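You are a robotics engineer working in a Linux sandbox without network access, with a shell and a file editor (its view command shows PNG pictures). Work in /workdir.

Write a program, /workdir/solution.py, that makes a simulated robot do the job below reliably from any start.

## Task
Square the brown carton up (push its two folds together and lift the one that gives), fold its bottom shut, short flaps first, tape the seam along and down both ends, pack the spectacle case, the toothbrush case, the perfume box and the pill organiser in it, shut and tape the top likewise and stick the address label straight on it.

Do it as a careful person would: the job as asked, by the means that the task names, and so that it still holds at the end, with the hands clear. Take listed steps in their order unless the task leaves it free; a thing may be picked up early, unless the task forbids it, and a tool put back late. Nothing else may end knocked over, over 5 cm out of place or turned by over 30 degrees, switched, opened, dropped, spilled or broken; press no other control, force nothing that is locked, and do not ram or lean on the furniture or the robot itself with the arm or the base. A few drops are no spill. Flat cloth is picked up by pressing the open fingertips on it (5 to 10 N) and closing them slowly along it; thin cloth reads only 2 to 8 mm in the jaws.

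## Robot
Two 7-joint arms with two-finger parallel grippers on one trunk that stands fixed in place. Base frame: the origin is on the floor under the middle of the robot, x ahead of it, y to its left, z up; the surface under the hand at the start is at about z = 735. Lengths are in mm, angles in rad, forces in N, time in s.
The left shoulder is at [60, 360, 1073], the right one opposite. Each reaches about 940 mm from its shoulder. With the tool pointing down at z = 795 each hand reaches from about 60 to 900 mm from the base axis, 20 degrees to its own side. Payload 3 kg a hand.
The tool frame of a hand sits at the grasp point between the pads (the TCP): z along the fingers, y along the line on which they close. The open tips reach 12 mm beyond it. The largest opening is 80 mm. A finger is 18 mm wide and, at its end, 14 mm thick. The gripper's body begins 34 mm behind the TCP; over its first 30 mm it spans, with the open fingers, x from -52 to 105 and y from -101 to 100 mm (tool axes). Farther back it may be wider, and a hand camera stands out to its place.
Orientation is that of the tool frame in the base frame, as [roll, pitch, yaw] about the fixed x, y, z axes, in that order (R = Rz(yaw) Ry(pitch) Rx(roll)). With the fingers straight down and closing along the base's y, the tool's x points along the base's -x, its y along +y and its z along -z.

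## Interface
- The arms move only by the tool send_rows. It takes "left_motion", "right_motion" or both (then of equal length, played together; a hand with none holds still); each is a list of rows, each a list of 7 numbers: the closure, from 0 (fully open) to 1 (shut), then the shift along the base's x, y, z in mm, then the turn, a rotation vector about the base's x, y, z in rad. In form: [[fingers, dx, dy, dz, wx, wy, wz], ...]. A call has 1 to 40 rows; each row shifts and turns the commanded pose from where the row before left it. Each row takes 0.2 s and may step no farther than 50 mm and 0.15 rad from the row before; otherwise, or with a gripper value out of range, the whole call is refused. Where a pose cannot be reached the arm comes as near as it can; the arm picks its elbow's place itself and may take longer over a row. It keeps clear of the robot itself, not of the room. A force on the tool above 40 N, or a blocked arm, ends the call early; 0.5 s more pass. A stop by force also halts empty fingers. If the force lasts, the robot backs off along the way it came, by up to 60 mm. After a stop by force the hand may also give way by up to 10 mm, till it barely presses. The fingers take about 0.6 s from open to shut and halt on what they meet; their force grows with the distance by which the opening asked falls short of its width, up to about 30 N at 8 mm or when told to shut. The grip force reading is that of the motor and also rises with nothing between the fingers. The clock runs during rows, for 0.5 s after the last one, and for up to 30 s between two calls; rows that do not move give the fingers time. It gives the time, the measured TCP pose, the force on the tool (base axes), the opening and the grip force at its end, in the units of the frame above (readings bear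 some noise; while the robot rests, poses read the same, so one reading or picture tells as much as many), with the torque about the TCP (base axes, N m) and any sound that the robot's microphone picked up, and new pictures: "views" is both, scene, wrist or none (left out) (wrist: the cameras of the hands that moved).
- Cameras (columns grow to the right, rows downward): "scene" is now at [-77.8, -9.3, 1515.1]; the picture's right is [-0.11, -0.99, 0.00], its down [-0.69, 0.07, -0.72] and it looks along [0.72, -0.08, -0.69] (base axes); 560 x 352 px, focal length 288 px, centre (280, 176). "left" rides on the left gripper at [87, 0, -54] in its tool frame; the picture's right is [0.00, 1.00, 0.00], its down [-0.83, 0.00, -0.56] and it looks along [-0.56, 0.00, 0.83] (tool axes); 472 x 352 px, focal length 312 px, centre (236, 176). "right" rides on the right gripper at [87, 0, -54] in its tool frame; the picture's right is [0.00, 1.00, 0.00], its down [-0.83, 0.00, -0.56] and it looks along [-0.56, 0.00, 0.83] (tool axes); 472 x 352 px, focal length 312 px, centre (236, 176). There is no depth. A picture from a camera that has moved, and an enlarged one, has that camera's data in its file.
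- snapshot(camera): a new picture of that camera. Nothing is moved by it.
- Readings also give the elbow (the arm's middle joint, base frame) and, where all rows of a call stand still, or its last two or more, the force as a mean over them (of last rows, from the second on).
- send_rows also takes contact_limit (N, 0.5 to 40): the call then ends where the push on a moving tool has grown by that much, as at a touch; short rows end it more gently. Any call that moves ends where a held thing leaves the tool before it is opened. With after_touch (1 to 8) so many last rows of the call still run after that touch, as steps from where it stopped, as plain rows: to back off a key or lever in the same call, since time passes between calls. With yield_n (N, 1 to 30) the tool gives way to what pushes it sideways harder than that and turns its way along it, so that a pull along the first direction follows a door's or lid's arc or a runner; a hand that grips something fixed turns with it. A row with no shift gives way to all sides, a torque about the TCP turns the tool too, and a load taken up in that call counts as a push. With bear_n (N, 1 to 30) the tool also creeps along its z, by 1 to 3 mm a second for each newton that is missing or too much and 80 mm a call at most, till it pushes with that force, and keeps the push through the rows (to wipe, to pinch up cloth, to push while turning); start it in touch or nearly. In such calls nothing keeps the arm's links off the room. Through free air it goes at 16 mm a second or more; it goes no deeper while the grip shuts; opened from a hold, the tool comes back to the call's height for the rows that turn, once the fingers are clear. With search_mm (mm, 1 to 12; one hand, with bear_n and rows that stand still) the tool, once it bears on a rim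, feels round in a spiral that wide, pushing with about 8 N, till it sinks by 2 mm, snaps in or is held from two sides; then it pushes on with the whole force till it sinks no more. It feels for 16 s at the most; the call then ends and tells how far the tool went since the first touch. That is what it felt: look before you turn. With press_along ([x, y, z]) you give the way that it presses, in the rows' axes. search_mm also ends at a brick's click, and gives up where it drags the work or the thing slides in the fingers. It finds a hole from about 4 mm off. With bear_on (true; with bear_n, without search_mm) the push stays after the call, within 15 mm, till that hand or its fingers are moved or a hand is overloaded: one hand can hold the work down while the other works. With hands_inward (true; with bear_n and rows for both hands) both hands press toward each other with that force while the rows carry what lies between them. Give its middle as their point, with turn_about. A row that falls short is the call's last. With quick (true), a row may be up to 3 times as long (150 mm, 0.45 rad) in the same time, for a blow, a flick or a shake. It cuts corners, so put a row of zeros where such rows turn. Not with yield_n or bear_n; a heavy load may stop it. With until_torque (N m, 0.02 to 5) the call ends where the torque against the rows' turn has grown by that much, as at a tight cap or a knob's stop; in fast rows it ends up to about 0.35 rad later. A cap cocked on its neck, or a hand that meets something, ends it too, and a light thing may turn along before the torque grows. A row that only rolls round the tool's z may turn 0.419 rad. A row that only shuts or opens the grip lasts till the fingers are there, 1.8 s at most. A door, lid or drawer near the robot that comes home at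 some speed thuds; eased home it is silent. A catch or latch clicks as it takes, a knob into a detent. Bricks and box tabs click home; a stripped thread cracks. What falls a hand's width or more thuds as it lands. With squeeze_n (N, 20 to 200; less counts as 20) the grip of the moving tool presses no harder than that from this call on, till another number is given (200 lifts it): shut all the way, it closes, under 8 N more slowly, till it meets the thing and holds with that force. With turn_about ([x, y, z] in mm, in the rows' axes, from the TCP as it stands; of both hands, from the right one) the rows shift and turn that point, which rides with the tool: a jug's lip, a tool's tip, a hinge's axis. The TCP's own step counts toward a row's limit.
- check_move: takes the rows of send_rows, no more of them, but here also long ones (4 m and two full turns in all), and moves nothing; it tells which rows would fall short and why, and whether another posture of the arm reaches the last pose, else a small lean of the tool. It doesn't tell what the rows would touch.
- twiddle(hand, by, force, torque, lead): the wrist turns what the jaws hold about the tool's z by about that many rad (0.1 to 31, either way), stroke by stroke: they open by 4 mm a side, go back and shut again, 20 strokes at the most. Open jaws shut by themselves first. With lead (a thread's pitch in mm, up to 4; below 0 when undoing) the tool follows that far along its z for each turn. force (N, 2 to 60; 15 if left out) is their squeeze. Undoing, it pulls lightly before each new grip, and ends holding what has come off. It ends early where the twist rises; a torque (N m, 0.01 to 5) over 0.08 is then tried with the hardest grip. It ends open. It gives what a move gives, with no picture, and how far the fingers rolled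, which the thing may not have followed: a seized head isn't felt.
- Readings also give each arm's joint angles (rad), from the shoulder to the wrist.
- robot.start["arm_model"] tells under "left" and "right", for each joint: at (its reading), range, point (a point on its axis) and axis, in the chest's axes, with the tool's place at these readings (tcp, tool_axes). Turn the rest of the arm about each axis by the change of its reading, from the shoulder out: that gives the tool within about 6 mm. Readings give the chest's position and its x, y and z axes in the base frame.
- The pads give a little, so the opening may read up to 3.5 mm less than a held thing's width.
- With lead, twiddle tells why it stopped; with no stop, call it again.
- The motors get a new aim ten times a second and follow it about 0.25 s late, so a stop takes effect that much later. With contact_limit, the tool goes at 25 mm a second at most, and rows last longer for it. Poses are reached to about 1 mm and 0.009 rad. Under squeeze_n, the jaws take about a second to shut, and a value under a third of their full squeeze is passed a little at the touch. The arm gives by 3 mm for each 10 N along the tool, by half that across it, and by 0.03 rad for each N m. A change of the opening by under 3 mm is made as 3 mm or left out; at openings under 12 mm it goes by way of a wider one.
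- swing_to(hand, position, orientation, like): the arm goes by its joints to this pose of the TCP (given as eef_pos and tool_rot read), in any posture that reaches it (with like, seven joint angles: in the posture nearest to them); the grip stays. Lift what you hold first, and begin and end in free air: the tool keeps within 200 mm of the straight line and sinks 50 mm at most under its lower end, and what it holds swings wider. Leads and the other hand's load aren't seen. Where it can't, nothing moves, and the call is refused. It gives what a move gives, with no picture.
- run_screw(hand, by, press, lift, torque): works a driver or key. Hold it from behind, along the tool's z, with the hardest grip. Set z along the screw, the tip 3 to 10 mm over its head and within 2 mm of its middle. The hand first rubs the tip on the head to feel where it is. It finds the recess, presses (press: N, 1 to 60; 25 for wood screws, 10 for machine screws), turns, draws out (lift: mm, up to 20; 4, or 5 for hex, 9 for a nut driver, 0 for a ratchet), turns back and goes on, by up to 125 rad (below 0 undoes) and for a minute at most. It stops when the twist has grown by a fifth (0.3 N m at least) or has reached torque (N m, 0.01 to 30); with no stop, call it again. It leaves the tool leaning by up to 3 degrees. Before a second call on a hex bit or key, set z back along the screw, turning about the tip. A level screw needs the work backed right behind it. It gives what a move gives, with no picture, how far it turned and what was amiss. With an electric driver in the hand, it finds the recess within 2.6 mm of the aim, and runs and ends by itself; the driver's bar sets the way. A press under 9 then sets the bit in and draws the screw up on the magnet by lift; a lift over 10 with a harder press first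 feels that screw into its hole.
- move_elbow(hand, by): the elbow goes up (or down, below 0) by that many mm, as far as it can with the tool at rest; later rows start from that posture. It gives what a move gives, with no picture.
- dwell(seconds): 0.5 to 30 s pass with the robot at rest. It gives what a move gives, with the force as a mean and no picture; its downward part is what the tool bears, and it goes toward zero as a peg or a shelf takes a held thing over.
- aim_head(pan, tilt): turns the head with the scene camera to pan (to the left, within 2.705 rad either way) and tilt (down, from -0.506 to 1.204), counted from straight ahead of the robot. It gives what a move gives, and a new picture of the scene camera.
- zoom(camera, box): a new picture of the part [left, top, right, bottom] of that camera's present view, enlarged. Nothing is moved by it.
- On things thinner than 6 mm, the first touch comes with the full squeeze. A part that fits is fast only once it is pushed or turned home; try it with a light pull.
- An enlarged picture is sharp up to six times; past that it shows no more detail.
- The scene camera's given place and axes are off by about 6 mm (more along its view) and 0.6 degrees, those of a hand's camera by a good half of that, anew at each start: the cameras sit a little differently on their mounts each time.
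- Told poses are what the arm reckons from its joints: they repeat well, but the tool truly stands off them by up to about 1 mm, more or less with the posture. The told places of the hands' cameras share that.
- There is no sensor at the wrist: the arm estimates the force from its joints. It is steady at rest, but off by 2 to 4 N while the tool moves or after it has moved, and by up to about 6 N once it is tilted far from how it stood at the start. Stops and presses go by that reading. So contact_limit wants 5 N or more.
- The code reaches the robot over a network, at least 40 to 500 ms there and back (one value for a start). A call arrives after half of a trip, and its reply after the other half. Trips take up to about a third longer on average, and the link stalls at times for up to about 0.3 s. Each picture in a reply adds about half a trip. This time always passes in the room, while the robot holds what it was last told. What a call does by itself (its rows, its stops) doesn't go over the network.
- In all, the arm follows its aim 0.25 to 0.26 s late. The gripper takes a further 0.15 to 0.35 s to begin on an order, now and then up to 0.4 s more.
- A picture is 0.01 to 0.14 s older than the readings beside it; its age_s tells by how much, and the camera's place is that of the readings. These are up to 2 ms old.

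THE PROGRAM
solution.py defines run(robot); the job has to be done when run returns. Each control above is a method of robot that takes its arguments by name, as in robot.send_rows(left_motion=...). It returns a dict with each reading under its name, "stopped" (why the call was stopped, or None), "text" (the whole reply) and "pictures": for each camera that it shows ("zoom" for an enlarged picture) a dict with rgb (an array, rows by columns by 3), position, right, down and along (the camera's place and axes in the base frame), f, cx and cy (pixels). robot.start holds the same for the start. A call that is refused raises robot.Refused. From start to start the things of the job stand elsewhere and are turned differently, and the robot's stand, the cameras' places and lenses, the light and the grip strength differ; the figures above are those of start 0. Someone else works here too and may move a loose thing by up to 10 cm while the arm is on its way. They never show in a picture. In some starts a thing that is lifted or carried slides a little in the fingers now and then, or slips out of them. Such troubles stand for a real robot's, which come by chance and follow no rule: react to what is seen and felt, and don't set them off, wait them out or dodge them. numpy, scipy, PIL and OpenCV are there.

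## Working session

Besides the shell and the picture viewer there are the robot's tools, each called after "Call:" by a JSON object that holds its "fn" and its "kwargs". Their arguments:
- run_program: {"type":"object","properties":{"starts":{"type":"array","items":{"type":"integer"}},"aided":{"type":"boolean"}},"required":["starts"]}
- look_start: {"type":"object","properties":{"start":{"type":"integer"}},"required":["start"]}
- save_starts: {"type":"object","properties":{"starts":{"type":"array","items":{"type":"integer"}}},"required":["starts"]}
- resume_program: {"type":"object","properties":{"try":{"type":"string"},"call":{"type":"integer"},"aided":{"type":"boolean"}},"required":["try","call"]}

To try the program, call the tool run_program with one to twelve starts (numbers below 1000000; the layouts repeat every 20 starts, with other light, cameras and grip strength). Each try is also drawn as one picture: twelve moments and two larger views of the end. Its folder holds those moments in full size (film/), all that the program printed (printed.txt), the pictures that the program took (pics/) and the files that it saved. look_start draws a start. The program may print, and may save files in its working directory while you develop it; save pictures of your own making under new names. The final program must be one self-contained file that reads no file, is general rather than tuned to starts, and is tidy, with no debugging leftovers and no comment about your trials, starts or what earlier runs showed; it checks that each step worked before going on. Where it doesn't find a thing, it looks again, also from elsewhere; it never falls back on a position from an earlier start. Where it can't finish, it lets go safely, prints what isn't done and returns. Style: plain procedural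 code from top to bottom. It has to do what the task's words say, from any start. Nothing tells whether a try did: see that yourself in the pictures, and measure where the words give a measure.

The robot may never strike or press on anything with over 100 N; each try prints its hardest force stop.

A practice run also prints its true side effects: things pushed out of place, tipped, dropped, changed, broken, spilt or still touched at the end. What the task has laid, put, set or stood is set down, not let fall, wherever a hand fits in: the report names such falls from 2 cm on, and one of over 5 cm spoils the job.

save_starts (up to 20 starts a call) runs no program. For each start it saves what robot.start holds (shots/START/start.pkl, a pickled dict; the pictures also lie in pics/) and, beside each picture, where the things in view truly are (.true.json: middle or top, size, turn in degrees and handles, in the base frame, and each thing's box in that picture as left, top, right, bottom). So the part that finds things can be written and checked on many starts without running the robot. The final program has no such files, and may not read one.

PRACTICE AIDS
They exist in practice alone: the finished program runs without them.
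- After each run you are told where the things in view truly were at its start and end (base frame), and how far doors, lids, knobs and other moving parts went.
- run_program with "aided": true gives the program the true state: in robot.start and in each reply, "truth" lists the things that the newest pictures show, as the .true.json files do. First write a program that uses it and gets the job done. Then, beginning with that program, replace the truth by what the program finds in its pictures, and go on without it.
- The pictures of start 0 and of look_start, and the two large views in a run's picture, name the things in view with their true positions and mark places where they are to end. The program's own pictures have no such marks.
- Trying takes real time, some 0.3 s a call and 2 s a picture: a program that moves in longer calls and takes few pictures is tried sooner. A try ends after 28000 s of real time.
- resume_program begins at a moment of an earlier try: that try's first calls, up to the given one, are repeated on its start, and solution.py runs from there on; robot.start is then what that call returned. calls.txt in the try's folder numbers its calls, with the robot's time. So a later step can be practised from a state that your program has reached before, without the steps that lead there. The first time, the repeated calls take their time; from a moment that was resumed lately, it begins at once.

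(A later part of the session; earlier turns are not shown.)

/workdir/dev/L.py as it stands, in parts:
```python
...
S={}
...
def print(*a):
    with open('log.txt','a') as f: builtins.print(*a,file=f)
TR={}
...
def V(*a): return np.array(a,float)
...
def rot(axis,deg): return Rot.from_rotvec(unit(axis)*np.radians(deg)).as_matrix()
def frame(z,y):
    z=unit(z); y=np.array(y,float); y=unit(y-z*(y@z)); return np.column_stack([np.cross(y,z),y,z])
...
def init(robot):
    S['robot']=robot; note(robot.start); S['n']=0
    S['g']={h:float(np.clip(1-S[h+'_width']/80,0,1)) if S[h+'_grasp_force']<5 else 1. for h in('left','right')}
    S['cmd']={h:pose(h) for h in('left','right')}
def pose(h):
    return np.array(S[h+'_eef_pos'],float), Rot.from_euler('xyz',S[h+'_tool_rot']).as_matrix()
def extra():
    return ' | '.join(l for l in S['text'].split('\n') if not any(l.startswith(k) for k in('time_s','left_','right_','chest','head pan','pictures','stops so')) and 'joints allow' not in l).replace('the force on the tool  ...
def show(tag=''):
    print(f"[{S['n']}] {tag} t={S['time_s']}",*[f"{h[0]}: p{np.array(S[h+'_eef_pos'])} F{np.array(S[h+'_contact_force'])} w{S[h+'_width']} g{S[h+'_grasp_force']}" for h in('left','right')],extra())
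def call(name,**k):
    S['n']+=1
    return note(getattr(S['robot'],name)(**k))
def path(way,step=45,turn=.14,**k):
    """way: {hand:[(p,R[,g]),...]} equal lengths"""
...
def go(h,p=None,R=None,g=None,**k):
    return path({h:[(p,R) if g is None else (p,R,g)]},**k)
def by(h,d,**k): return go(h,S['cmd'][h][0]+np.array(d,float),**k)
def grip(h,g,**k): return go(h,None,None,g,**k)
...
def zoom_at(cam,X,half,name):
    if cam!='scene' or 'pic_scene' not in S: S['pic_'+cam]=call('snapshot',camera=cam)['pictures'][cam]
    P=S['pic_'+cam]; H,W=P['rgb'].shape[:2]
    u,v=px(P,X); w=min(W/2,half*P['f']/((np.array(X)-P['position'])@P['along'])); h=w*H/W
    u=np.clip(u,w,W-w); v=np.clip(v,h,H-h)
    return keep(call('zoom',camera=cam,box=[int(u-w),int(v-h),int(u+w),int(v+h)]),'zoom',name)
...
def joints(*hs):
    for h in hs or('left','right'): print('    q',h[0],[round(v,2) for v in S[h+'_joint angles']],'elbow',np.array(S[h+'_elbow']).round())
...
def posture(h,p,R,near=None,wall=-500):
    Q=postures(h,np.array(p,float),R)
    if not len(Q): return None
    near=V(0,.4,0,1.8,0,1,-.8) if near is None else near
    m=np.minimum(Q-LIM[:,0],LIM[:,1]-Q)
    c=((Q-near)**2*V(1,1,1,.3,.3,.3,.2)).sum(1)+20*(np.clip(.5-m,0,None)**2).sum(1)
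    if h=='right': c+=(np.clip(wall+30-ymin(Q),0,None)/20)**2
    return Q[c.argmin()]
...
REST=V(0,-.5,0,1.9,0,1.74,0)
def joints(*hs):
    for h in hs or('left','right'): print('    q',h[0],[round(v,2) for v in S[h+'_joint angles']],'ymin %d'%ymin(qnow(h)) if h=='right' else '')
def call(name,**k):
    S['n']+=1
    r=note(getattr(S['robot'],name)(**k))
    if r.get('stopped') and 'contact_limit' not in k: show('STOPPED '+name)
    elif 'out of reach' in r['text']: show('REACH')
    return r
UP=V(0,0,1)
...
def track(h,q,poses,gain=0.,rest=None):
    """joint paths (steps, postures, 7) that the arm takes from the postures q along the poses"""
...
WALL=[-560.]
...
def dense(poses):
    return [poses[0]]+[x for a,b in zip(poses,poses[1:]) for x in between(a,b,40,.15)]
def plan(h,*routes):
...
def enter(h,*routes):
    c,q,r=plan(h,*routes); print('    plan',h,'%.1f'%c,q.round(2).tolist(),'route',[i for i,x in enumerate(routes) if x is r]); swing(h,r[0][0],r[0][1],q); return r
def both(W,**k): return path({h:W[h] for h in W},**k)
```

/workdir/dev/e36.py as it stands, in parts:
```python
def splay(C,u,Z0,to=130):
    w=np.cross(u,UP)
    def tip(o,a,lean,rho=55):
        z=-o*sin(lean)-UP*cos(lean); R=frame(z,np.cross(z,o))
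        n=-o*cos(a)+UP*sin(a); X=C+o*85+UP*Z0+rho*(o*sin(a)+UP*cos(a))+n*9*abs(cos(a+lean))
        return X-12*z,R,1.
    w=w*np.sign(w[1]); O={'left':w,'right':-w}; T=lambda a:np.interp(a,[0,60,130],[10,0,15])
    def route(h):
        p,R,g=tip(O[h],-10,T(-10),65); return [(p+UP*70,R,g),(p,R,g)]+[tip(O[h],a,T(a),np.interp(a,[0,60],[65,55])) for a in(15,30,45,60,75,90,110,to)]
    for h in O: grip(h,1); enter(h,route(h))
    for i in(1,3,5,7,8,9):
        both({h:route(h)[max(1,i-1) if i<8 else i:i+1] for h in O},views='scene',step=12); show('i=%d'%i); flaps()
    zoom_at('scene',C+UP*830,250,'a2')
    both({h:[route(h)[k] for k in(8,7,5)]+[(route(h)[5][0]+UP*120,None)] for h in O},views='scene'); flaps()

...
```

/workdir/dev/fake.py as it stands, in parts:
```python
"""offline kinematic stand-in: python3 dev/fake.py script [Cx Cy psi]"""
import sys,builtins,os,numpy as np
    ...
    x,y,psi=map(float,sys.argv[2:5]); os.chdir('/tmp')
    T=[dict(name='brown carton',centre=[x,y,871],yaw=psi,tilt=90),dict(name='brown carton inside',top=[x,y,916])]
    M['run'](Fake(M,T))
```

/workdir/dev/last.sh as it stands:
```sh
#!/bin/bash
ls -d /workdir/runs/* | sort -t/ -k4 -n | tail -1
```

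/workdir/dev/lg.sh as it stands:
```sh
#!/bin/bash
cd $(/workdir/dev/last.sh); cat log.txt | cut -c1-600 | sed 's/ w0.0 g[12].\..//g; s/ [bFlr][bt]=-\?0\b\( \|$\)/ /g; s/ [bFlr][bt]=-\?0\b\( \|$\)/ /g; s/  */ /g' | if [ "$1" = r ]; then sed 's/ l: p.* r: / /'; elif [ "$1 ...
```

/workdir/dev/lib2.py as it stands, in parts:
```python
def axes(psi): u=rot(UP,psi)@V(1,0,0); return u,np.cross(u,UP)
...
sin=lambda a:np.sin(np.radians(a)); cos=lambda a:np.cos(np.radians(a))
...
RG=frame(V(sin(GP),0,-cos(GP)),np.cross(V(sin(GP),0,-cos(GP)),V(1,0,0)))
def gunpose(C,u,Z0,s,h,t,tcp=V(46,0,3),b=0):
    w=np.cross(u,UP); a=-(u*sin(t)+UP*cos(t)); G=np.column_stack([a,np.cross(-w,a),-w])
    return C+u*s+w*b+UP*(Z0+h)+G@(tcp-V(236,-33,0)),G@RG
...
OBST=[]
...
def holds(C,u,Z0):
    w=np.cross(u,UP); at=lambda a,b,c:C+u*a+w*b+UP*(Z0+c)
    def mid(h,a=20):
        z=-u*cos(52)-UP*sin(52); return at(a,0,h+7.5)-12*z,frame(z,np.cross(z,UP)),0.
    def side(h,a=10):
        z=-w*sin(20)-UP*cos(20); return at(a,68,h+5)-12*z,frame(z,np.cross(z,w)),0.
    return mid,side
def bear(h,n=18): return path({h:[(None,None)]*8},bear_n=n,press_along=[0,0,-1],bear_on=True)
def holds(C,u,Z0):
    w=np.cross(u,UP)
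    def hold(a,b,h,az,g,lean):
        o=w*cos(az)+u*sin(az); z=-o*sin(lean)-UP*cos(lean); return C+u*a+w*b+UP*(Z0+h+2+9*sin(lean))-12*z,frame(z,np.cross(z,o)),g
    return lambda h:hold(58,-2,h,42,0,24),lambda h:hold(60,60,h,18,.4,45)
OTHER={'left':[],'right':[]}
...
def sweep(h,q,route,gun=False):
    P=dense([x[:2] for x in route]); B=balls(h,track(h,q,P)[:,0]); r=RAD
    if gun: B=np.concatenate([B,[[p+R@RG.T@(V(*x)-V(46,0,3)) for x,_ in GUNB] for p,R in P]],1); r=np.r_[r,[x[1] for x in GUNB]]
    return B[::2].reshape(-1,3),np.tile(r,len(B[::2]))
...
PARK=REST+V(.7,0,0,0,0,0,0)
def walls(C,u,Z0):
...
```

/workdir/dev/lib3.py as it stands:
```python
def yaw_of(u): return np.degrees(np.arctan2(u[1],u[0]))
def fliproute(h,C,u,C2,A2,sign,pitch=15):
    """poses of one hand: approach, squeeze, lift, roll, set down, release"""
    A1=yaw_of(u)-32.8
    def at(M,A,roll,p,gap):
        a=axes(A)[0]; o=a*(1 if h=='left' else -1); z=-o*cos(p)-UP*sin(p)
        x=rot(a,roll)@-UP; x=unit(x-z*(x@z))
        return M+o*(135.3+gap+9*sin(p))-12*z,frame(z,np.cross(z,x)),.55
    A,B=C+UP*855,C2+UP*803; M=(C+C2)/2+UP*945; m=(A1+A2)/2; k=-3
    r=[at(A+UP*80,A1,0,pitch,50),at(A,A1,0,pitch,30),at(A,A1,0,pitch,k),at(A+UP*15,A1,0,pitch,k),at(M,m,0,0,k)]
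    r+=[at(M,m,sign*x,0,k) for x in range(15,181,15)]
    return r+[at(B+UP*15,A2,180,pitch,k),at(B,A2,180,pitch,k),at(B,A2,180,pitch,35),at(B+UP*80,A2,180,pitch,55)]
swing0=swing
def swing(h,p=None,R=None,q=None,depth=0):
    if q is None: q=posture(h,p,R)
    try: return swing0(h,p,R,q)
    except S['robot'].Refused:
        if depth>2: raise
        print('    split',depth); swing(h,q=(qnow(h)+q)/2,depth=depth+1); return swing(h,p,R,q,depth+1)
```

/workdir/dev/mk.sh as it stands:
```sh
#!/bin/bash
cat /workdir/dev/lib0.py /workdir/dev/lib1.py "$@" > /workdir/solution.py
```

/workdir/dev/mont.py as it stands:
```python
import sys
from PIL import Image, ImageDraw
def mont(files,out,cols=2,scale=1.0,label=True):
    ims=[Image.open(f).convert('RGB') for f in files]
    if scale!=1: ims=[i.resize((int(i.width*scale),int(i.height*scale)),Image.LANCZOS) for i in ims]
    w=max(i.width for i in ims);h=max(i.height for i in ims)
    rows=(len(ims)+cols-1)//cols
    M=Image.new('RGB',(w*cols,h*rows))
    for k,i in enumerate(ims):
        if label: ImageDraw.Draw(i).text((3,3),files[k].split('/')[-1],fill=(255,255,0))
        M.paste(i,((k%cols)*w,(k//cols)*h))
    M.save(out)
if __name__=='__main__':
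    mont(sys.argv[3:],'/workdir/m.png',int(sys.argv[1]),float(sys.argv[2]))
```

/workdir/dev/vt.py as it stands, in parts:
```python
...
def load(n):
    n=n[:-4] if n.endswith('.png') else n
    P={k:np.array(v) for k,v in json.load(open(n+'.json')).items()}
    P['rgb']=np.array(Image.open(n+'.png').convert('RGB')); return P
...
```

Call:
{"fn": "resume_program", "kwargs": {"try": "050_start14", "call": 162, "aided": true}}

```text
start 14: the program crashed; ended at 373 s after 1 calls; force stops 0; side effects: none; picture: runs/053_start14/film.png
truly, at the start (base frame, mm): brown carton middle [713.0, -28.0, 737.0], turned -93.0 degrees; spectacle case middle [615.0, 276.0, 752.0], turned 95.0 degrees; brown carton inside top [668.0, -26.0, 823.0], turned -93.0 degrees; toothbrush case middle [673.0, -465.0, 748.0], turned -82.0 degrees; perfume box middle [703.0, 228.0, 753.0], turned -72.0 degrees; pill organiser middle [591.0, -396.0, 746.0], turned 77.0 degrees; address label middle [814.0, 200.0, 810.0], turned -93.0 degrees; brown carton back bottom flap middle [611.0, -193.0, 747.0], turned to 0.0 degrees (shut 90.0, open 0.0); brown carton back wall middle [705.0, -197.0, 747.0], turned to 178.0 degrees (shut 90.0, open 0.0); label feeder middle [840.0, 199.0, 772.0], turned -93.0 degrees; brown carton left bottom flap middle [625.0, 12.0, 744.0], turned to 0.0 degrees (shut 90.0, open 0.0); brown carton front bottom flap middle [619.0, -23.0, 737.0], turned to 0.0 degrees (shut 90.0, open 0.0); brown carton left wall middle [714.0, 7.0, 744.0], turned to 2.0 degrees (shut 90.0, open 0.0); brown carton back top flap middle [798.0, -202.0, 747.0], turned to 0.0 degrees (shut 90.0, open 0.0); brown carton left top flap middle [804.0, 3.0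, 744.0], turned to 0.0 degrees (shut 90.0, open 0.0); brown carton front top flap middle [806.0, -32.0, 737.0], turned to 0.0 degrees (shut 90.0, open 0.0)
truly, at the end (base frame, mm): brown carton middle [739.0, -96.0, 787.0], turned -121.0 degrees; spectacle case middle [615.0, 276.0, 752.0], turned 95.0 degrees; brown carton inside top [664.0, -51.0, 743.0], turned -121.0 degrees; toothbrush case middle [673.0, -465.0, 748.0], turned -82.0 degrees; perfume box middle [703.0, 228.0, 753.0], turned -72.0 degrees; pill organiser middle [591.0, -396.0, 746.0], turned 77.0 degrees; address label middle [814.0, 200.0, 810.0], turned -93.0 degrees
truly, parts that move: brown carton back bottom flap turns from 90 (shut) to 0 (open) degrees: 0 at the start, 0 to 90.3 on the way, 90.2 at the end; brown carton back wall turns from 90 (shut) to 0 (open) degrees: 178 at the start, 90.1 to 178 on the way, 90.2 at the end; brown carton left bottom flap turns from 90 (shut) to 0 (open) degrees: 0 at the start, 0 to 90 on the way, 89.9 at the end; brown carton front bottom flap turns from 90 (shut) to 0 (open) degrees: 0 at the start, 0 to 90.2 on the way, 90.2 at the end; brown carton left wall turns from 90 (shut) to 0 (open) degrees: 2 at the start, 2 to 89.9 on the way, 89.8 at the end; brown carton back top flap turns from 90 (shut) to 0 (open) degrees: 0 at the start, 0 to 2 on the way, 1.3 at the end; brown carton left top flap turns from 90 (shut) to 0 (open) degrees: 0 at the start, 0 to 1.3 on the way, 1.3 at the end; brown carton front top flap turns from 90 (shut) to 0 (open) degrees: 0 at the start, -0.2 to 0 on the way, -0.2 at the end
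Traceback (most recent call last):
  File "solution.py", line 331, in run
    C,u,v=box(); flaps(); splay(C,u,839.5)
          ~~~^^
  File "solution.py", line 159, in box
    C=np.array(TR['brown carton inside']['top']); C[2]=0
               ~~^^^^^^^^^^^^^^^^^^^^^^^
KeyError: 'brown carton inside'
```

```bash
cd /workdir; dev/lg.sh | sed 's/ \(bb\|Fb\|lb\|rb\|bw\|lw\|rw\)=[0-9.]*//g'; cd $(dev/last.sh); python3 /workdir/dev/mont.py 4 0.8 a[2345].png
```

```text
    C,u,v=box(); flaps(); splay(C,u,839.5)
          ~~~^^
  File "solution.py", line 159, in box
    C=np.array(TR['brown carton inside']['top']); C[2]=0
               ~~^^^^^^^^^^^^^^^^^^^^^^^
KeyError: 'brown carton inside'cat: log.txt: No such file or directory
Traceback (most recent call last):
  File "/workdir/dev/mont.py", line 14, in <module>
    mont(sys.argv[3:],'/workdir/m.png',int(sys.argv[1]),float(sys.argv[2]))
    ~~~~^^^^^^^^^^^^^^^^^^^^^^^^^^^^^^^^^^^^^^^^^^^^^^^^^^^^^^^^^^^^^^^^^^^
  File "/workdir/dev/mont.py", line 4, in mont
    ims=[Image.open(f).convert('RGB') for f in files]
         ~~~~~~~~~~^^^
FileNotFoundError: [Errno 2] No such file or directory: 'a[2345].png'
```

```bash
cd /workdir; cat >> dev/lib3.py <<'E'
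box0=box
def box():
    call('snapshot',camera='scene'); c=TR['brown carton']
    if c['centre'][2]>830: return box0()
    u=axes(c['yaw'])[0]; C=np.array(c['centre'])-86.75*np.cross(UP,u); C[2]=0; u=u*np.sign(u[1]); return C,u,np.cross(u,UP)
def flaps():
    c=TR['brown carton']; C=np.array(c['centre'])-(1 if c['centre'][2]<830 else -1)*86.75*np.cross(UP,axes(c['yaw'])[0]); k='t' if c['centre'][2]<830 else 'b'
    print('    ',C.round(),c['yaw']%180,c['tilt'],' '.join(''.join(w[0] for w in n.split()[2:4]).replace('f','F')+'=%g'%t['now'] for n,t in sorted(TR.items()) if 'now' in t and n in S['seen'] and n.split()[3][0]==k))
E
dev/mk.sh dev/lib2.py dev/lib3.py dev/e36.py
```

```text
(no output)
```

Call:
{"fn": "resume_program", "kwargs": {"try": "050_start14", "call": 162, "aided": true}}

```text
start 14: the program crashed; ended at 384 s after 11 calls; force stops 0; side effects: none; picture: runs/054_start14/film.png
truly, at the start (base frame, mm): brown carton middle [713.0, -28.0, 737.0], turned -93.0 degrees; spectacle case middle [615.0, 276.0, 752.0], turned 95.0 degrees; brown carton inside top [668.0, -26.0, 823.0], turned -93.0 degrees; toothbrush case middle [673.0, -465.0, 748.0], turned -82.0 degrees; perfume box middle [703.0, 228.0, 753.0], turned -72.0 degrees; pill organiser middle [591.0, -396.0, 746.0], turned 77.0 degrees; address label middle [814.0, 200.0, 810.0], turned -93.0 degrees; brown carton back bottom flap middle [611.0, -193.0, 747.0], turned to 0.0 degrees (shut 90.0, open 0.0); brown carton back wall middle [705.0, -197.0, 747.0], turned to 178.0 degrees (shut 90.0, open 0.0); label feeder middle [840.0, 199.0, 772.0], turned -93.0 degrees; brown carton left bottom flap middle [625.0, 12.0, 744.0], turned to 0.0 degrees (shut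 90.0, open 0.0); brown carton front bottom flap middle [619.0, -23.0, 737.0], turned to 0.0 degrees (shut 90.0, open 0.0); brown carton left wall middle [714.0, 7.0, 744.0], turned to 2.0 degrees (shut 90.0, open 0.0); brown carton back top flap middle [798.0, -202.0, 747.0], turned to 0.0 degrees (shut 90.0, open 0.0); brown carton left top flap middle [804.0, 3.0, 744.0], turned to 0.0 degrees (shut 90.0, open 0.0); brown carton front top flap middle [806.0, -32.0, 737.0], turned to 0.0 degrees (shut 90.0, open 0.0)
truly, at the end (base frame, mm): brown carton middle [739.0, -96.0, 787.0], turned -121.0 degrees; spectacle case middle [615.0, 276.0, 752.0], turned 95.0 degrees; toothbrush case middle [673.0, -465.0, 748.0], turned -82.0 degrees; perfume box middle [703.0, 228.0, 753.0], turned -72.0 degrees; pill organiser middle [591.0, -396.0, 746.0], turned 77.0 degrees; address label middle [814.0, 200.0, 810.0], turned -93.0 degrees; brown carton back top flap middle [590.0, -8.0, 881.0], turned to 1.3 degrees (shut 90.0, open 0.0); brown carton front top flap middle [739.0, -96.0, 881.0], turned to -0.2 degrees (shut 90.0, open 0.0); brown carton left top flap middle [726.0, 52.0, 877.0], turned to 1.3 degrees (shut 90.0, open 0.0); brown carton right top flap middle [602.0, -156.0, 877.0], turned to 0.1 degrees (shut 90.0, open 0.0); brown carton back wall middle [589.0, -7.0, 787.0], turned to 90.2 degrees (shut 90.0, open 0.0); brown carton left wall middle [726.0, 53.0, 787.0], turned to 89.8 degrees (shut 90.0, open 0.0); brown carton right wall middle [602.0, -156.0, 787.0], turned to 89.8 degrees (shut 90.0, open 0.0); brown carton back bottom flap middle [626.0, -29.0, 737.0], turned to 90.2 degrees (shut 90.0, open 0.0); brown carton left bottom flap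 middle [704.0, 16.0, 741.0], turned to 89.9 degrees (shut 90.0, open 0.0); brown carton right bottom flap middle [624.0, -119.0, 741.0], turned to 89.9 degrees (shut 90.0, open 0.0)
truly, parts that move: brown carton back bottom flap turns from 90 (shut) to 0 (open) degrees: 0 at the start, 0 to 90.2 on the way, 90.2 at the end; brown carton back wall turns from 90 (shut) to 0 (open) degrees: 178 at the start, 90.2 to 178 on the way, 90.2 at the end; brown carton left bottom flap turns from 90 (shut) to 0 (open) degrees: 0 at the start, 0 to 89.9 on the way, 89.9 at the end; brown carton front bottom flap turns from 90 (shut) to 0 (open) degrees: 0 at the start, 0 to 90.2 on the way, 90.2 at the end; brown carton left wall turns from 90 (shut) to 0 (open) degrees: 2 at the start, 2 to 89.8 on the way, 89.8 at the end; brown carton back top flap turns from 90 (shut) to 0 (open) degrees: 0 at the start, 0 to 1.3 on the way, 1.3 at the end; brown carton left top flap turns from 90 (shut) to 0 (open) degrees: 0 at the start, 0 to 1.3 on the way, 1.3 at the end; brown carton front top flap turns from 90 (shut) to 0 (open) degrees: 0 at the start, -0.2 to 0 on the way, -0.2 at the end
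elf._answer()
           ~~~~~~~~~~~~^^
Refused: it found no way there; nothing moved

During handling of the above exception, another exception occurred:

Traceback (most recent call last):
  File "solution.py", line 339, in run
    C,u,v=box(); flaps(); splay(C,u,839.5)
                          ~~~~~^^^^^^^^^^^
  File "solution.py", line 304, in splay
    for h in O: grip(h,1); enter(h,route(h))
                           ~~~~~^^^^^^^^^^^^
  File "solution.py", line 201, in enter
    c,q,r=plan(h,*routes); print('    plan',h,'%.1f'%c,q.round(2).tolist(),'route',[i for i,x in enumerate(routes) if x is r]); swing(h,r[0][0],r[0][1],q); return r
                                                                                                                                ~~~~~^^^^^^^^^^^^^^^^^^^^^
  File "solution.py", line 286, in swing
    print('    split',depth); swing(h,q=(qnow(h)+q)/2,depth=depth+1); return swing(h,p,R,q,depth+1)
                                                                             ~~~~~^^^^^^^^^^^^^^^^^
  File "solution.py", line 286, in swing
    print('    split',depth); swing(h,q=(qnow(h)+q)/2,depth=depth+1); return swing(h,p,R,q,depth+1)
                                                                             ~~~~~^^^^^^^^^^^^^^^^^
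  File "solution.py", line 286, in swing
    print('    split',depth); swing(h,q=(qnow(h)+q)/2,depth=depth+1); return swing(h,p,R,q,depth+1)
                                                                             ~~~~~^^^^^^^^^^^^^^^^^
  File "solution.py", line 283, in swing
    try: return swing0(h,p,R,q)
                ~~~~~~^^^^^^^^^
  File "solution.py", line 144, in swing
    r=call('swing_to',hand=h,position=[float(v) for v in p],orientation=[float(v) for v in Rot.from_matrix(R).as_euler('xyz')],like=[float(v) for v in q])
  File "solution.py", line 151, in call
    r=note(getattr(S['robot'],name)(**k))
           ~~~~~~~~~~~~~~~~~~~~~~~~^^^^^
Refused: it found no way there; nothing moved
```

```bash
cd /workdir; dev/lg.sh | grep -v plan; cd $(dev/last.sh); python3 /workdir/dev/mont.py 4 0.8 a[2345].png
```

```text
 [665. -51. 787.] 59.0 90 
 split 0
 split 1
 split 2
                          ~~~~~^^^^^^^^^^^
  File "solution.py", line 304, in splay
    for h in O: grip(h,1); enter(h,route(h))
                           ~~~~~^^^^^^^^^^^^
  File "solution.py", line 201, in enterTraceback (most recent call last):
  File "/workdir/dev/mont.py", line 14, in <module>
    mont(sys.argv[3:],'/workdir/m.png',int(sys.argv[1]),float(sys.argv[2]))
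    ~~~~^^^^^^^^^^^^^^^^^^^^^^^^^^^^^^^^^^^^^^^^^^^^^^^^^^^^^^^^^^^^^^^^^^^
  File "/workdir/dev/mont.py", line 4, in mont
    ims=[Image.open(f).convert('RGB') for f in files]
         ~~~~~~~~~~^^^
    fp = builtins.open(filename, "rb")
FileNotFoundError: [Errno 2] No such file or directory: 'a[2345].png'
```

```bash
cd /workdir; python3 - <<'E'
s=open('dev/e36.py').read()
s=s.replace("[0,60,130],[10,0,15]","[0,60,130],[18,5,10]").replace("return [(p+UP*70,R,g),(p,R,g)]","return [(p+UP*60+O[h]*60,R,g),(p,R,g)]").replace("    for i in(1,3,5,7,8,9):","    both({h:[(route(h)[1][0]+UP*45,None)] for h in O}); show('near')\n    for i in(1,3,5,7,8,9):")
open('dev/e36.py','w').write(s)
E
dev/mk.sh dev/lib2.py dev/lib3.py dev/e36.py
```

```text
(no output)
```

Call:
{"fn": "resume_program", "kwargs": {"try": "050_start14", "call": 162, "aided": true}}

```text
start 14: the program crashed; ended at 378 s after 4 calls; force stops 0; side effects: none; picture: runs/055_start14/film.png
truly, at the start (base frame, mm): brown carton middle [713.0, -28.0, 737.0], turned -93.0 degrees; spectacle case middle [615.0, 276.0, 752.0], turned 95.0 degrees; brown carton inside top [668.0, -26.0, 823.0], turned -93.0 degrees; toothbrush case middle [673.0, -465.0, 748.0], turned -82.0 degrees; perfume box middle [703.0, 228.0, 753.0], turned -72.0 degrees; pill organiser middle [591.0, -396.0, 746.0], turned 77.0 degrees; address label middle [814.0, 200.0, 810.0], turned -93.0 degrees; brown carton back bottom flap middle [611.0, -193.0, 747.0], turned to 0.0 degrees (shut 90.0, open 0.0); brown carton back wall middle [705.0, -197.0, 747.0], turned to 178.0 degrees (shut 90.0, open 0.0); label feeder middle [840.0, 199.0, 772.0], turned -93.0 degrees; brown carton left bottom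 flap middle [625.0, 12.0, 744.0], turned to 0.0 degrees (shut 90.0, open 0.0); brown carton front bottom flap middle [619.0, -23.0, 737.0], turned to 0.0 degrees (shut 90.0, open 0.0); brown carton left wall middle [714.0, 7.0, 744.0], turned to 2.0 degrees (shut 90.0, open 0.0); brown carton back top flap middle [798.0, -202.0, 747.0], turned to 0.0 degrees (shut 90.0, open 0.0); brown carton left top flap middle [804.0, 3.0, 744.0], turned to 0.0 degrees (shut 90.0, open 0.0); brown carton front top flap middle [806.0, -32.0, 737.0], turned to 0.0 degrees (shut 90.0, open 0.0)
truly, at the end (base frame, mm): brown carton middle [739.0, -96.0, 787.0], turned -121.0 degrees; spectacle case middle [615.0, 276.0, 752.0], turned 95.0 degrees; brown carton inside top [664.0, -51.0, 743.0], turned -121.0 degrees; toothbrush case middle [673.0, -465.0, 748.0], turned -82.0 degrees; perfume box middle [703.0, 228.0, 753.0], turned -72.0 degrees; pill organiser middle [591.0, -396.0, 746.0], turned 77.0 degrees; address label middle [814.0, 200.0, 810.0], turned -93.0 degrees; brown carton back top flap middle [590.0, -8.0, 881.0], turned to 1.3 degrees (shut 90.0, open 0.0); brown carton back wall middle [589.0, -7.0, 787.0], turned to 90.2 degrees (shut 90.0, open 0.0); brown carton left top flap middle [726.0, 52.0, 877.0], turned to 1.3 degrees (shut 90.0, open 0.0); brown carton right top flap middle [602.0, -156.0, 877.0], turned to 0.1 degrees (shut 90.0, open 0.0); brown carton front top flap middle [739.0, -96.0, 881.0], turned to -0.2 degrees (shut 90.0, open 0.0); brown carton back bottom flap middle [626.0, -29.0, 737.0], turned to 90.2 degrees (shut 90.0, open 0.0); brown carton left wall middle [726.0, 53.0, 787.0], turned to 89.8 degrees (shut 90.0, open 0.0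); brown carton right wall middle [602.0, -156.0, 787.0], turned to 89.8 degrees (shut 90.0, open 0.0); brown carton left bottom flap middle [704.0, 16.0, 741.0], turned to 89.9 degrees (shut 90.0, open 0.0)
truly, parts that move: brown carton back bottom flap turns from 90 (shut) to 0 (open) degrees: 0 at the start, 0 to 90.2 on the way, 90.2 at the end; brown carton back wall turns from 90 (shut) to 0 (open) degrees: 178 at the start, 90.2 to 178 on the way, 90.2 at the end; brown carton left bottom flap turns from 90 (shut) to 0 (open) degrees: 0 at the start, 0 to 89.9 on the way, 89.9 at the end; brown carton front bottom flap turns from 90 (shut) to 0 (open) degrees: 0 at the start, 0 to 90.2 on the way, 90.2 at the end; brown carton left wall turns from 90 (shut) to 0 (open) degrees: 2 at the start, 2 to 89.8 on the way, 89.8 at the end; brown carton back top flap turns from 90 (shut) to 0 (open) degrees: 0 at the start, 0 to 1.3 on the way, 1.3 at the end; brown carton left top flap turns from 90 (shut) to 0 (open) degrees: 0 at the start, 0 to 1.3 on the way, 1.3 at the end; brown carton front top flap turns from 90 (shut) to 0 (open) degrees: 0 at the start, -0.2 to 0 on the way, -0.2 at the end
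Traceback (most recent call last):
  File "solution.py", line 340, in run
    C,u,v=box(); flaps(); splay(C,u,839.5)
                          ~~~~~^^^^^^^^^^^
  File "solution.py", line 304, in splay
    for h in O: grip(h,1); enter(h,route(h))
                           ~~~~~^^^^^^^^^^^^
  File "solution.py", line 201, in enter
    c,q,r=plan(h,*routes); print('    plan',h,'%.1f'%c,q.round(2).tolist(),'route',[i for i,x in enumerate(routes) if x is r]); swing(h,r[0][0],r[0][1],q); return r
                                                       ^^^^^^^
AttributeError: 'NoneType' object has no attribute 'round'
```

```bash
cd /workdir; dev/lg.sh | grep -v plan; cd $(dev/last.sh); python3 /workdir/dev/mont.py 4 0.8 a[2345].png
```

```text
 [665. -51. 787.] 59.0 90 
                          ~~~~~^^^^^^^^^^^
  File "solution.py", line 304, in splay
    for h in O: grip(h,1); enter(h,route(h))
                           ~~~~~^^^^^^^^^^^^
  File "solution.py", line 201, in enterTraceback (most recent call last):
  File "/workdir/dev/mont.py", line 14, in <module>
    mont(sys.argv[3:],'/workdir/m.png',int(sys.argv[1]),float(sys.argv[2]))
    ~~~~^^^^^^^^^^^^^^^^^^^^^^^^^^^^^^^^^^^^^^^^^^^^^^^^^^^^^^^^^^^^^^^^^^^
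  File "/workdir/dev/mont.py", line 4, in mont
    ims=[Image.open(f).convert('RGB') for f in files]
         ~~~~~~~~~~^^^
    fp = builtins.open(filename, "rb")
FileNotFoundError: [Errno 2] No such file or directory: 'a[2345].png'
```

```bash
cd /workdir; python3 - <<'E'
s=open('dev/e36.py').read()
s=s.replace("T=lambda a:np.interp(a,[0,60,130],[18,5,10])","T=lambda h,a:np.interp(a,[0,60,130],[30,10,10] if O[h][0]<0 else [0,-5,-5])").replace("T(-10)","T(h,-10)").replace("T(a)","T(h,a)").replace("p+UP*60+O[h]*60","p+UP*60+O[h]*(80 if O[h][0]<0 else 0)")
s=s.replace("n*9*abs(cos(a+lean))","n*(9*abs(cos(a+lean)))-o*max(0,lean-a)*.3")
open('dev/e36.py','w').write(s)
s=open('dev/fake.py').read()
s=s.replace("    T=[dict(name='brown carton',centre=[x,y,871],yaw=psi,tilt=90),dict(name='brown carton inside',top=[x,y,916])]","""    T=[dict(name='brown carton',centre=[x,y,871],yaw=psi,tilt=90),dict(name='brown carton inside',top=[x,y,916])]
    if len(sys.argv)>5:
        import json,glob; T=json.load(open(glob.glob('/workdir/shots/14/**/*scene.true.json',recursive=True)[0])); T=T['things'] if isinstance(T,dict) else T
        T=[t for t in T if 'carton' not in t['name']]+[dict(name='brown carton',centre=[x-86.75*np.sin(np.radians(psi)),y+86.75*np.cos(np.radians(psi)),787],yaw=psi,tilt=90)]""")
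open('dev/fake.py','w').write(s)
E
dev/mk.sh dev/lib2.py dev/lib3.py dev/e36.py; python3 dev/fake.py dev/lib2.py,dev/lib3.py,dev/e36.py 665 -51 59 up 2>&1 | cut -c1-110
```

```text
    plan left 0.3 [0.59, 0.14, -0.0, 2.39, -0.23, 0.1, 0.26] route [0]
    plan right 0.7 [0.28, 0.61, 0.16, 1.45, -0.1, 1.09, -2.15] route [0]
    plan left 0.3 [0.09, 0.35, 0.06, 2.18, -0.04, 0.61, -1.31] route [1]
    plan left 0.4 [0.09, 0.58, 0.12, 1.79, -0.1, 0.78, -0.99] route [3]
    plan right 1.5 [0.85, 1.05, -1.2, 1.86, 1.12, 1.11, 0.63] route [3]
    plan right 0.3 [0.07, 0.31, -0.13, 2.29, 0.08, 0.55, -1.47] route [3]
    plan right 0.3 [0.42, 0.23, -0.06, 2.08, 0.02, 0.84, 0.89] route [2]
```

Call:
{"fn": "resume_program", "kwargs": {"try": "050_start14", "call": 162, "aided": true}}

```text
start 14: the program ran to its end; ended at 534 s after 87 calls; force stops 1, the hardest at 44 N; side effects: none; picture: runs/056_start14/film.png
truly, at the start (base frame, mm): brown carton middle [713.0, -28.0, 737.0], turned -93.0 degrees; spectacle case middle [615.0, 276.0, 752.0], turned 95.0 degrees; brown carton inside top [668.0, -26.0, 823.0], turned -93.0 degrees; toothbrush case middle [673.0, -465.0, 748.0], turned -82.0 degrees; perfume box middle [703.0, 228.0, 753.0], turned -72.0 degrees; pill organiser middle [591.0, -396.0, 746.0], turned 77.0 degrees; address label middle [814.0, 200.0, 810.0], turned -93.0 degrees; brown carton back bottom flap middle [611.0, -193.0, 747.0], turned to 0.0 degrees (shut 90.0, open 0.0); brown carton back wall middle [705.0, -197.0, 747.0], turned to 178.0 degrees (shut 90.0, open 0.0); label feeder middle [840.0, 199.0, 772.0], turned -93.0 degrees; brown carton left bottom flap middle [625.0, 12.0, 744.0], turned to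 0.0 degrees (shut 90.0, open 0.0); brown carton front bottom flap middle [619.0, -23.0, 737.0], turned to 0.0 degrees (shut 90.0, open 0.0); brown carton left wall middle [714.0, 7.0, 744.0], turned to 2.0 degrees (shut 90.0, open 0.0); brown carton back top flap middle [798.0, -202.0, 747.0], turned to 0.0 degrees (shut 90.0, open 0.0); brown carton left top flap middle [804.0, 3.0, 744.0], turned to 0.0 degrees (shut 90.0, open 0.0); brown carton front top flap middle [806.0, -32.0, 737.0], turned to 0.0 degrees (shut 90.0, open 0.0)
truly, at the end (base frame, mm): brown carton middle [771.0, -79.0, 787.0], turned -55.0 degrees; spectacle case middle [728.0, -92.0, 759.0], turned -57.0 degrees; brown carton inside top [700.0, -128.0, 743.0], turned -55.0 degrees; toothbrush case middle [724.0, -98.0, 789.0], turned 124.0 degrees; perfume box middle [703.0, 228.0, 753.0], turned -72.0 degrees; pill organiser middle [657.0, -145.0, 753.0], turned 124.0 degrees; address label middle [814.0, 200.0, 810.0], turned -93.0 degrees
truly, parts that move: brown carton back bottom flap turns from 90 (shut) to 0 (open) degrees: 0 at the start, 0 to 90.2 on the way, 90.1 at the end; brown carton back wall turns from 90 (shut) to 0 (open) degrees: 178 at the start, 90.2 to 178 on the way, 90.2 at the end; brown carton left bottom flap turns from 90 (shut) to 0 (open) degrees: 0 at the start, 0 to 89.9 on the way, 89.9 at the end; brown carton front bottom flap turns from 90 (shut) to 0 (open) degrees: 0 at the start, 0 to 90.2 on the way, 90.1 at the end; brown carton left wall turns from 90 (shut) to 0 (open) degrees: 2 at the start, 2 to 89.8 on the way, 89.8 at the end; brown carton back top flap turns from 90 (shut) to 0 (open) degrees: 0 at the start, -125.2 to 1.3 on the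 way, -66 at the end; brown carton left top flap turns from 90 (shut) to 0 (open) degrees: 0 at the start, 0 to 1.3 on the way, 1.3 at the end; brown carton front top flap turns from 90 (shut) to 0 (open) degrees: 0 at the start, -131.2 to 0 on the way, -69.1 at the end
```

```bash
cd /workdir; dev/lg.sh | grep -v plan; cd $(dev/last.sh); python3 /workdir/dev/mont.py 4 0.8 a[2345].png
```

```text
 [665. -51. 787.] 59.0 90 
[6] near t=383.2 l: p[613.2 -20.6 957.9] F[-1.4 0.2 -0.7] r: p[716.7 -83.7 959.4] F[-0.9 1.6 1.1] 
[7] i=1 t=384.6 l: p[613.4 -21.2 912.3] F[-1.5 -0.1 -1.6] r: p[716.9 -83.3 914.1] F[0.1 0.7 0.4] 
 [665. -51. 787.] 59.0 90 bt=1.3 Ft=-0.2 lt=1.3 rt=0.1
[8] i=3 t=386.6 l: p[567.2 6.5 908.6] F[ 2.1 -0.3 3.2] r: p[ 754.8 -105. 909.5] F[-6. 5.9 3. ] 
 [667. -52. 787.] 59.0 90 bt=-31.6 Ft=-23.9 lt=1.3 rt=0.1
[9] i=5 t=388.1 l: p[551. 16.8 884.6] F[ 3.8 -3.2 3. ] r: p[ 775. -117.3 887.5] F[-1.7 3.5 7.1] 
 [667. -52. 787.] 59.0 90 bt=-60 Ft=-54.1 lt=1.3 rt=0.1
[10] i=7 t=389.7 l: p[542.4 21.8 856.2] F[-1.7 -0.5 6.7] r: p[ 784.3 -123.7 857.5] F[1.8 0.1 8.9] 
 [666. -52. 787.] 59.0 90 bt=-87.4 Ft=-85 lt=1.3 rt=0.1
[11] i=8 t=390.8 l: p[543.3 21.5 840.1] F[-3.6 0.7 7.4] r: p[ 783.2 -123.5 840.1] F[4.9 0.1 8. ] 
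 [666. -52. 787.] 59.0 90 bt=-103.1 Ft=-108 lt=1.3 rt=0.1
[12] i=9 t=391.9 l: p[548.9 18.1 823.5] F[-4.3 1.4 4. ] r: p[ 776.8 -119.8 824.1] F[ 1.6 -0.9 5.9] 
 [666. -53. 787.] 59.0 90 bt=-125.1 Ft=-130.8 lt=1.3 rt=0.1
 [665. -52. 787.] 59.0 90 bt=-66.1 Ft=-69.5 lt=1.3 rt=0.1
 [665. -52. 787.] 59.0 90 
spectacle case width 51.8 grip 18.3 weight 1.5999999999999999
[29] down t=422.4 l: p[697.9 -60. 786.6] F[-2.4 0.2 1. ] w51.8 g18.3 r: p[ 433.9 -360. 1329.1] F[-0.9 0.6 1.6] 
 [704.0, -61.0, 770.0] 20 short of -2.374243994931021
 -> 13.519637127452214 41.29431375568055 759.0 -122.0 0
 [663. -51. 787.] 59.0 90 
[37] STOPPED send_rows t=436.3 l: p[704.6 227.8 791. ] F[-1.7 -2.1 0.2] w65.7 g0.1 r: p[ 433.4 -360. 1329.5] F[-1.3 1.3 1.9] stopped in row 5 (left hand): the force on the tool passed its limit at 44 N (the readings are from after the stop); the commanded pose is now the measured one
perfume box width 0.0 grip 9.7 weight 0.0
[43] down t=452.1 l: p[636. -24. 791.1] F[-2.6 -1.1 -0.4] w0.0 g9.0 r: p[ 433.9 -359.8 1329.4] F[0.2 1.5 1. ] stopped in row 10 (left hand): TOUCH
 [703.0, 228.0, 753.0] 0 short of 0.6698750680042167
 -> 260.0380020314246 -111.49539717104363 753.0 -72.0 0
 [666. -53. 787.] 59.0 90 
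toothbrush case width 31.7 grip 18.2 weight 3.2
[57] down t=482.6 l: p[ 433.8 359.7 1329.6] F[-1.4 -1.8 -0.4] w53.1 g0.0 r: p[700.8 -62.9 802.3] F[0.1 0.5 1.4] w31.7 g17.5 stopped in row 10 (right hand): TOUCH
 [702.0, -63.0, 792.0] 12 short of 3.990692174016658
 -> 10.602317527109886 38.38068262778215 789.0 59.0 0
 [666. -53. 787.] 59.0 90 
pill organiser width 33.7 grip 18.2 weight 2.2
[71] down t=509.5 l: p[ 433.8 359.8 1329.6] F[-1.5 -0.6 0.2] w53.1 g0.0 r: p[636. -22.6 797.5] F[-1.2 1.4 2.4] w33.7 g17.9 
 [633.0, -22.0, 787.0] 13 short of -1.6595340726635186
 -> 9.520602763074697 -44.96696216899221 753.0 59.0 0
 [666. -53. 787.] 59.0 90 
[82] dragged t=527.5 l: p[ 433.8 359.8 1329.6] F[-1.1 -1.8 0.3] w53.1 g0.0 r: p[ 769.2 -230.1 888.9] F[ 0.7 2. -1.2] w3.3 g32.2 
 [ 700. -129. 787.] 125.0 90 
```

View /workdir/m.png

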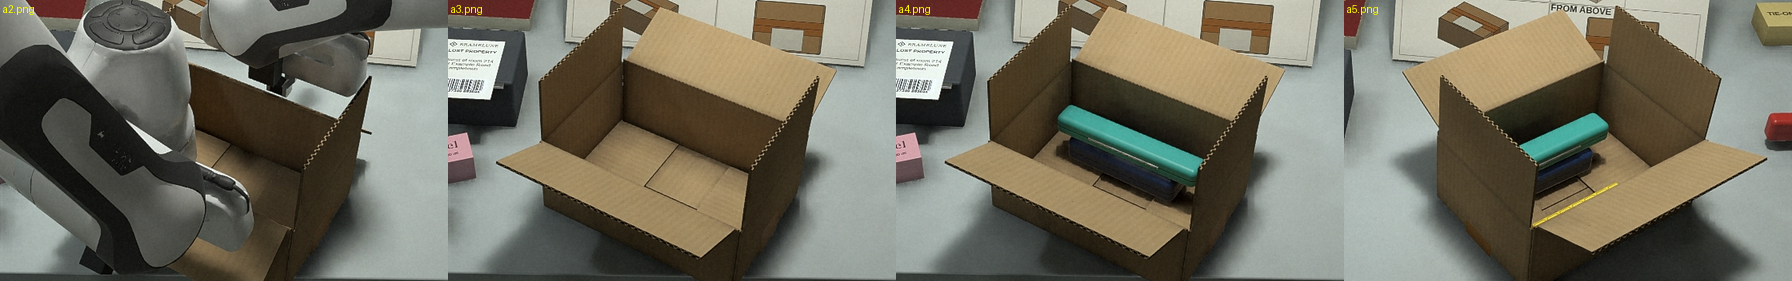

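```bash
cd /workdir; tail -1 runs/056_start14/calls.txt; cat runs/056_start14/printed.txt | head
```

```text
249 533.5 s zoom
```

```bash
cd /workdir; cat > dev/e37.py <<'E'
def closing(C,u,Z0,a0):
    w=np.cross(u,UP); at=lambda a,b,c:C+u*a+w*b+UP*(Z0+c)
    def K(depth,b,h,g,pitch,roll=0):
        x=UP*cos(roll)-w*sin(roll); z=-u*cos(pitch)-x*sin(pitch)
        return at(120-depth,b,h)-12*z,frame(z,np.cross(z,x)),g
    KS=[K(d,40,h+8.5,1,15) for d,h in[(-25,110),(-15,58),(0,58),(34,54),(34,25),(34,-8)]]
    z=w*sin(25)-UP*cos(25); RH=frame(z,np.cross(z,w)); TH=V(-9,-40*np.sign(RH[:,1]@u),12)
    HS=[(at(d-120,b,h)-RH@TH,RH,0.) for d,b,h in[(-15,10,110),(-15,10,62),(-3,10,62),(29,10,55),(52,6,35),(56,6,29),(63,2,11),(80,2,7),(80,2,-6)]]
    F=lambda a,g,d=33:K(d,85-68*sin(a)+1.75*cos(a),68*cos(a)+1.75*sin(a),g,8,a)
    KP=[K(-20,40,25,1,15),F(a0,.3,-20),F(a0,.3)]
    KF=[F(a,1) for a in np.linspace(a0,62,int((62-a0)/8)+1)[1:]]
    KO=[F(62,.75),F(62,.75,-20),K(-20,0,40,0,20),K(30,0,25,0,20),K(30,0,3,0,20)]
    RP=frame(-UP,np.cross(-UP,-u))
    P=lambda b,h,a=50:(at(a,b,h+12),RP,0.)
    HU=[(HS[-1][0]-w*15+UP*25,RH,0.),(HS[-1][0]-w*15+UP*125,RH,0.)]
    def Q(a,rho,gap):
        r=w*sin(a)+UP*cos(a); n=w*cos(a)-UP*sin(a); return at(50,-85,0)+r*(rho+12)+n*(36.5-gap),frame(-r,np.cross(-r,-u)),0.
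    HP=[P(-57,120)]*(a0<-20)+[Q(a0,125,12),Q(a0,68,12)]+[Q(a,69,0) for a in np.arange(a0+10,-4,10)]+[P(40-(85-70*sin(a)+3.5*cos(a)),70*cos(a)+3.5*sin(a)) for a in(10,20,32,43)]+[P(0,36),P(0,3)]
    return at,KS,KP,KF,KO,HS,HU,HP,P
def close(C,u,Z0,a0):
    at,KS,KP,KF,KO,HS,HU,HP,P=closing(C,u,Z0,a0); w=np.cross(u,UP)
    grip('left',1); grip('right',0); n=2+(a0<-20)
    enter('left',KS+KP+KF+KO); enter('right',HS+HU+HP)
    both({'left':KS[1:4],'right':HS[1:4]},step=10,views='scene'); show('short'); flaps()
    both({'left':KS[4:6],'right':HS[4:6]},step=10,views='scene'); show('short'); flaps()
    path({'right':HS[6:]},step=6,views='scene'); show('short'); flaps()
    path({'left':KP},step=20); grip('left',1,views='scene'); show('pinch'); flaps(); zoom_at('scene',at(0,0,0),300,'a1')
    k=len(KF)//2
    for part in(KF[:k],KF[k:]):
        path({'left':part},step=6,views='scene'); show('long1'); flaps()
        if S['stopped']: return
    path({'right':HU+HP[:n]},step=30,views='scene'); show('over2'); flaps(); zoom_at('scene',at(0,0,0),300,'a2')
    path({'right':HP[n:-6]},step=8,views='scene'); show('long2'); flaps()
    path({'right':HP[-6:-1]},step=8,views='scene'); show('long2'); flaps()
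    if S['stopped']: return
    grip('left',.75); path({'left':KO[:2]},step=10); path({'right':HP[-1:]},step=6,views='scene'); show('both'); flaps()
    path({'left':KO[2:4]},step=20); path({'left':KO[4:]},step=4)
    path({'right':[P(0,40),P(0,40,-85),P(0,10,-85)]},step=30); go('right',*P(0,-1,-85),step=3,views='scene'); flaps()
    return P
def tape_route(T=66): return [(-160,70,0),(-150,-62,0),(-140,-62,0),(-128,-62,0),(-128,-5,0),(-129,7,0),(-124,11,0),(-110,11,0),(-60,11,0),(60,11,15),(115,11,T-22),(123,11,T-10),(129,7,T-3),(129,0,T),(129,-62,T),(170,-50,T-8),(170,60,T-15)]
def run(robot):
    init(robot); WALL[0]=-600; Z0=839.5
    C,u,w=box(); P=close(C,u,Z0,-67); C,u,w=box(); mid,side=holds(C,u,Z0); tcp=V(46,0,1)
    OBST.append((C+UP*(Z0-90),u,V(124,89,95))); q0=V(1.35,.75,-1.5,1.8,1.86,.91,-1.52)
    route=[gunpose(C,u,Z0,*x,tcp) for x in tape_route()]; qg=posture('right',*route[0],near=q0)
    by('left',[0,0,20]); by('left',u*80+UP*100); OTHER['left']=[sweep('right',qg,route,True)]; c,qs,_=plan('left',[side(0)]); OTHER['left']=[]; print('plan side',c,qs.round(2))
    top=(mid(120)[0]+u*60+w*40,mid(0)[1]); q=track('left',qs,dense([x[:2] for x in[side(0),side(35),mid(35),mid(0),top]]))[-1,0]; swing('left',*top,q)
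    path({'left':[mid(30),mid(4)]},step=20); bear('left'); show('K')
    go('right',*P(0,130,-85)); swing('right',q=REST); box(); flaps()
    g=TR.get('red tape gun',dict(yaw=-87,handles=[[809,-446,764]])); print(g)
    G=rot(UP,g['yaw']); Hd=np.array(g['handles'][0]); R=G@RG; P=Hd+G@V(46,0,0)
    grip('right',.4); enter('right',[(P+UP*150,R),(P,R)])
    go('right',P+UP*16,R,step=20); go('right',P-UP*6,R,contact_limit=6,step=2)
    grip('right',1,squeeze_n=20); show('shut'); tcp=G.T@(pose('right')[0]-Hd); print(tcp)
    by('right',[0,0,10],step=3); by('right',[0,0,300],step=25)
    gp=lambda s,h,t:gunpose(C,u,Z0,s,h,t,tcp); swing('right',*gp(-160,140,0),posture('right',*gp(-160,140,0),near=q0)); joints()
    tape(C,u,Z0,tcp)
def tape(C,u,Z0,tcp):
    gp=lambda s,h,t:gunpose(C,u,Z0,s,h,t,tcp); mid,side=holds(C,u,Z0); w=np.cross(u,UP)
    def to(*W,**k):
        path({'right':[gp(*x) for x in W]},**{'step':8,'turn':.06,**k})
        p,R=pose('right'); X=p+R@RG.T@(V(236,-33,0)-tcp)-C; F=np.array(S['right_contact_force'])
        print(W[-1],'roller %.1f %.0f F %.1f %.1f T %.2f'%(X@u,X[2]-Z0,F@u,F[2],S['right_ft_torque']@w),'w',S['right_width'],extra()[:150])
    W=tape_route(); to(*W[:2],step=20); to(W[2]); to(W[3],step=3); to((-128,-35,0)); to(W[4]); to(*W[5:9])
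    by('left',[0,0,35],step=15); path({'left':[side(35),side(3)]},step=25); bear('left')
    to(*W[9:11],step=12); to(*W[11:14]); to((129,-30,W[14][2])); to(W[14]); joints('right'); to(*W[15:],step=20)
    by('left',UP*60+w*40); swing('left',q=PARK)
    G=rot(UP,-87); P=V(809,-446,764)+G@tcp; R=G@RG; q0=V(1.35,.75,-1.5,1.8,1.86,.91,-1.52)
    swing('right',*gp(-160,150,0),posture('right',*gp(-160,150,0),near=q0)); enter('right',[(P+UP*300,R),(P,R)])
    go('right',P+UP*12,R,step=25); go('right',P-UP*6,R,contact_limit=6,step=2); grip('right',.4,squeeze_n=200); by('right',UP*150)
    C,u,v=box(); walls(C,u,Z0); flaps()
E
dev/mk.sh dev/lib2.py dev/lib3.py dev/e37.py; python3 dev/fake.py dev/lib2.py,dev/lib3.py,dev/e37.py 700 -129 125 up 2>&1 | cut -c1-110
```

```text
    plan left 2.4 [-0.36, 0.56, 0.87, 2.04, 2.34, 0.5, 0.16] route [0]
    plan right 70.4 [-0.68, 0.82, 1.03, 1.76, -0.83, 0.61, -3.09] route [0]
  !! call 15 right miss 0 joint 6 margin -0.57 ymin -560
  !! call 17 right miss 0 joint 6 margin -0.45 ymin -542
  !! call 22 arms 11 balls (np.int64(13), np.int64(10))
  !! call 23 arms 13 balls (np.int64(13), np.int64(10))
plan side 16.04780962920264 [-0.   1.6  1.4  0.7 -0.7  1.5 -1.7]
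    plan right 0.7 [-0.07, 0.83, -0.0, 1.27, -0.56, 1.05, -1.41] route [0]
  !! call 53 arms 13 balls (np.int64(2), np.int64(7))
  !! call 54 right miss 0 joint 2 margin 0.09 ymin -228
  !! call 54 arms 13 balls (np.int64(2), np.int64(7))
  !! call 55 right miss 0 joint 2 margin 0.02 ymin -228
  !! call 56 right miss 0 joint 2 margin 0.07 ymin -245
  !! call 56 arms -2 balls (np.int64(3), np.int64(7))
  !! call 57 left miss 106 joint 4 margin -0.06 ymin 0
  !! call 57 arms -49 balls (np.int64(3), np.int64(7))
    plan right 0.8 [0.11, 0.72, -0.28, 1.14, -0.32, 1.25, -1.62] route [0]
```

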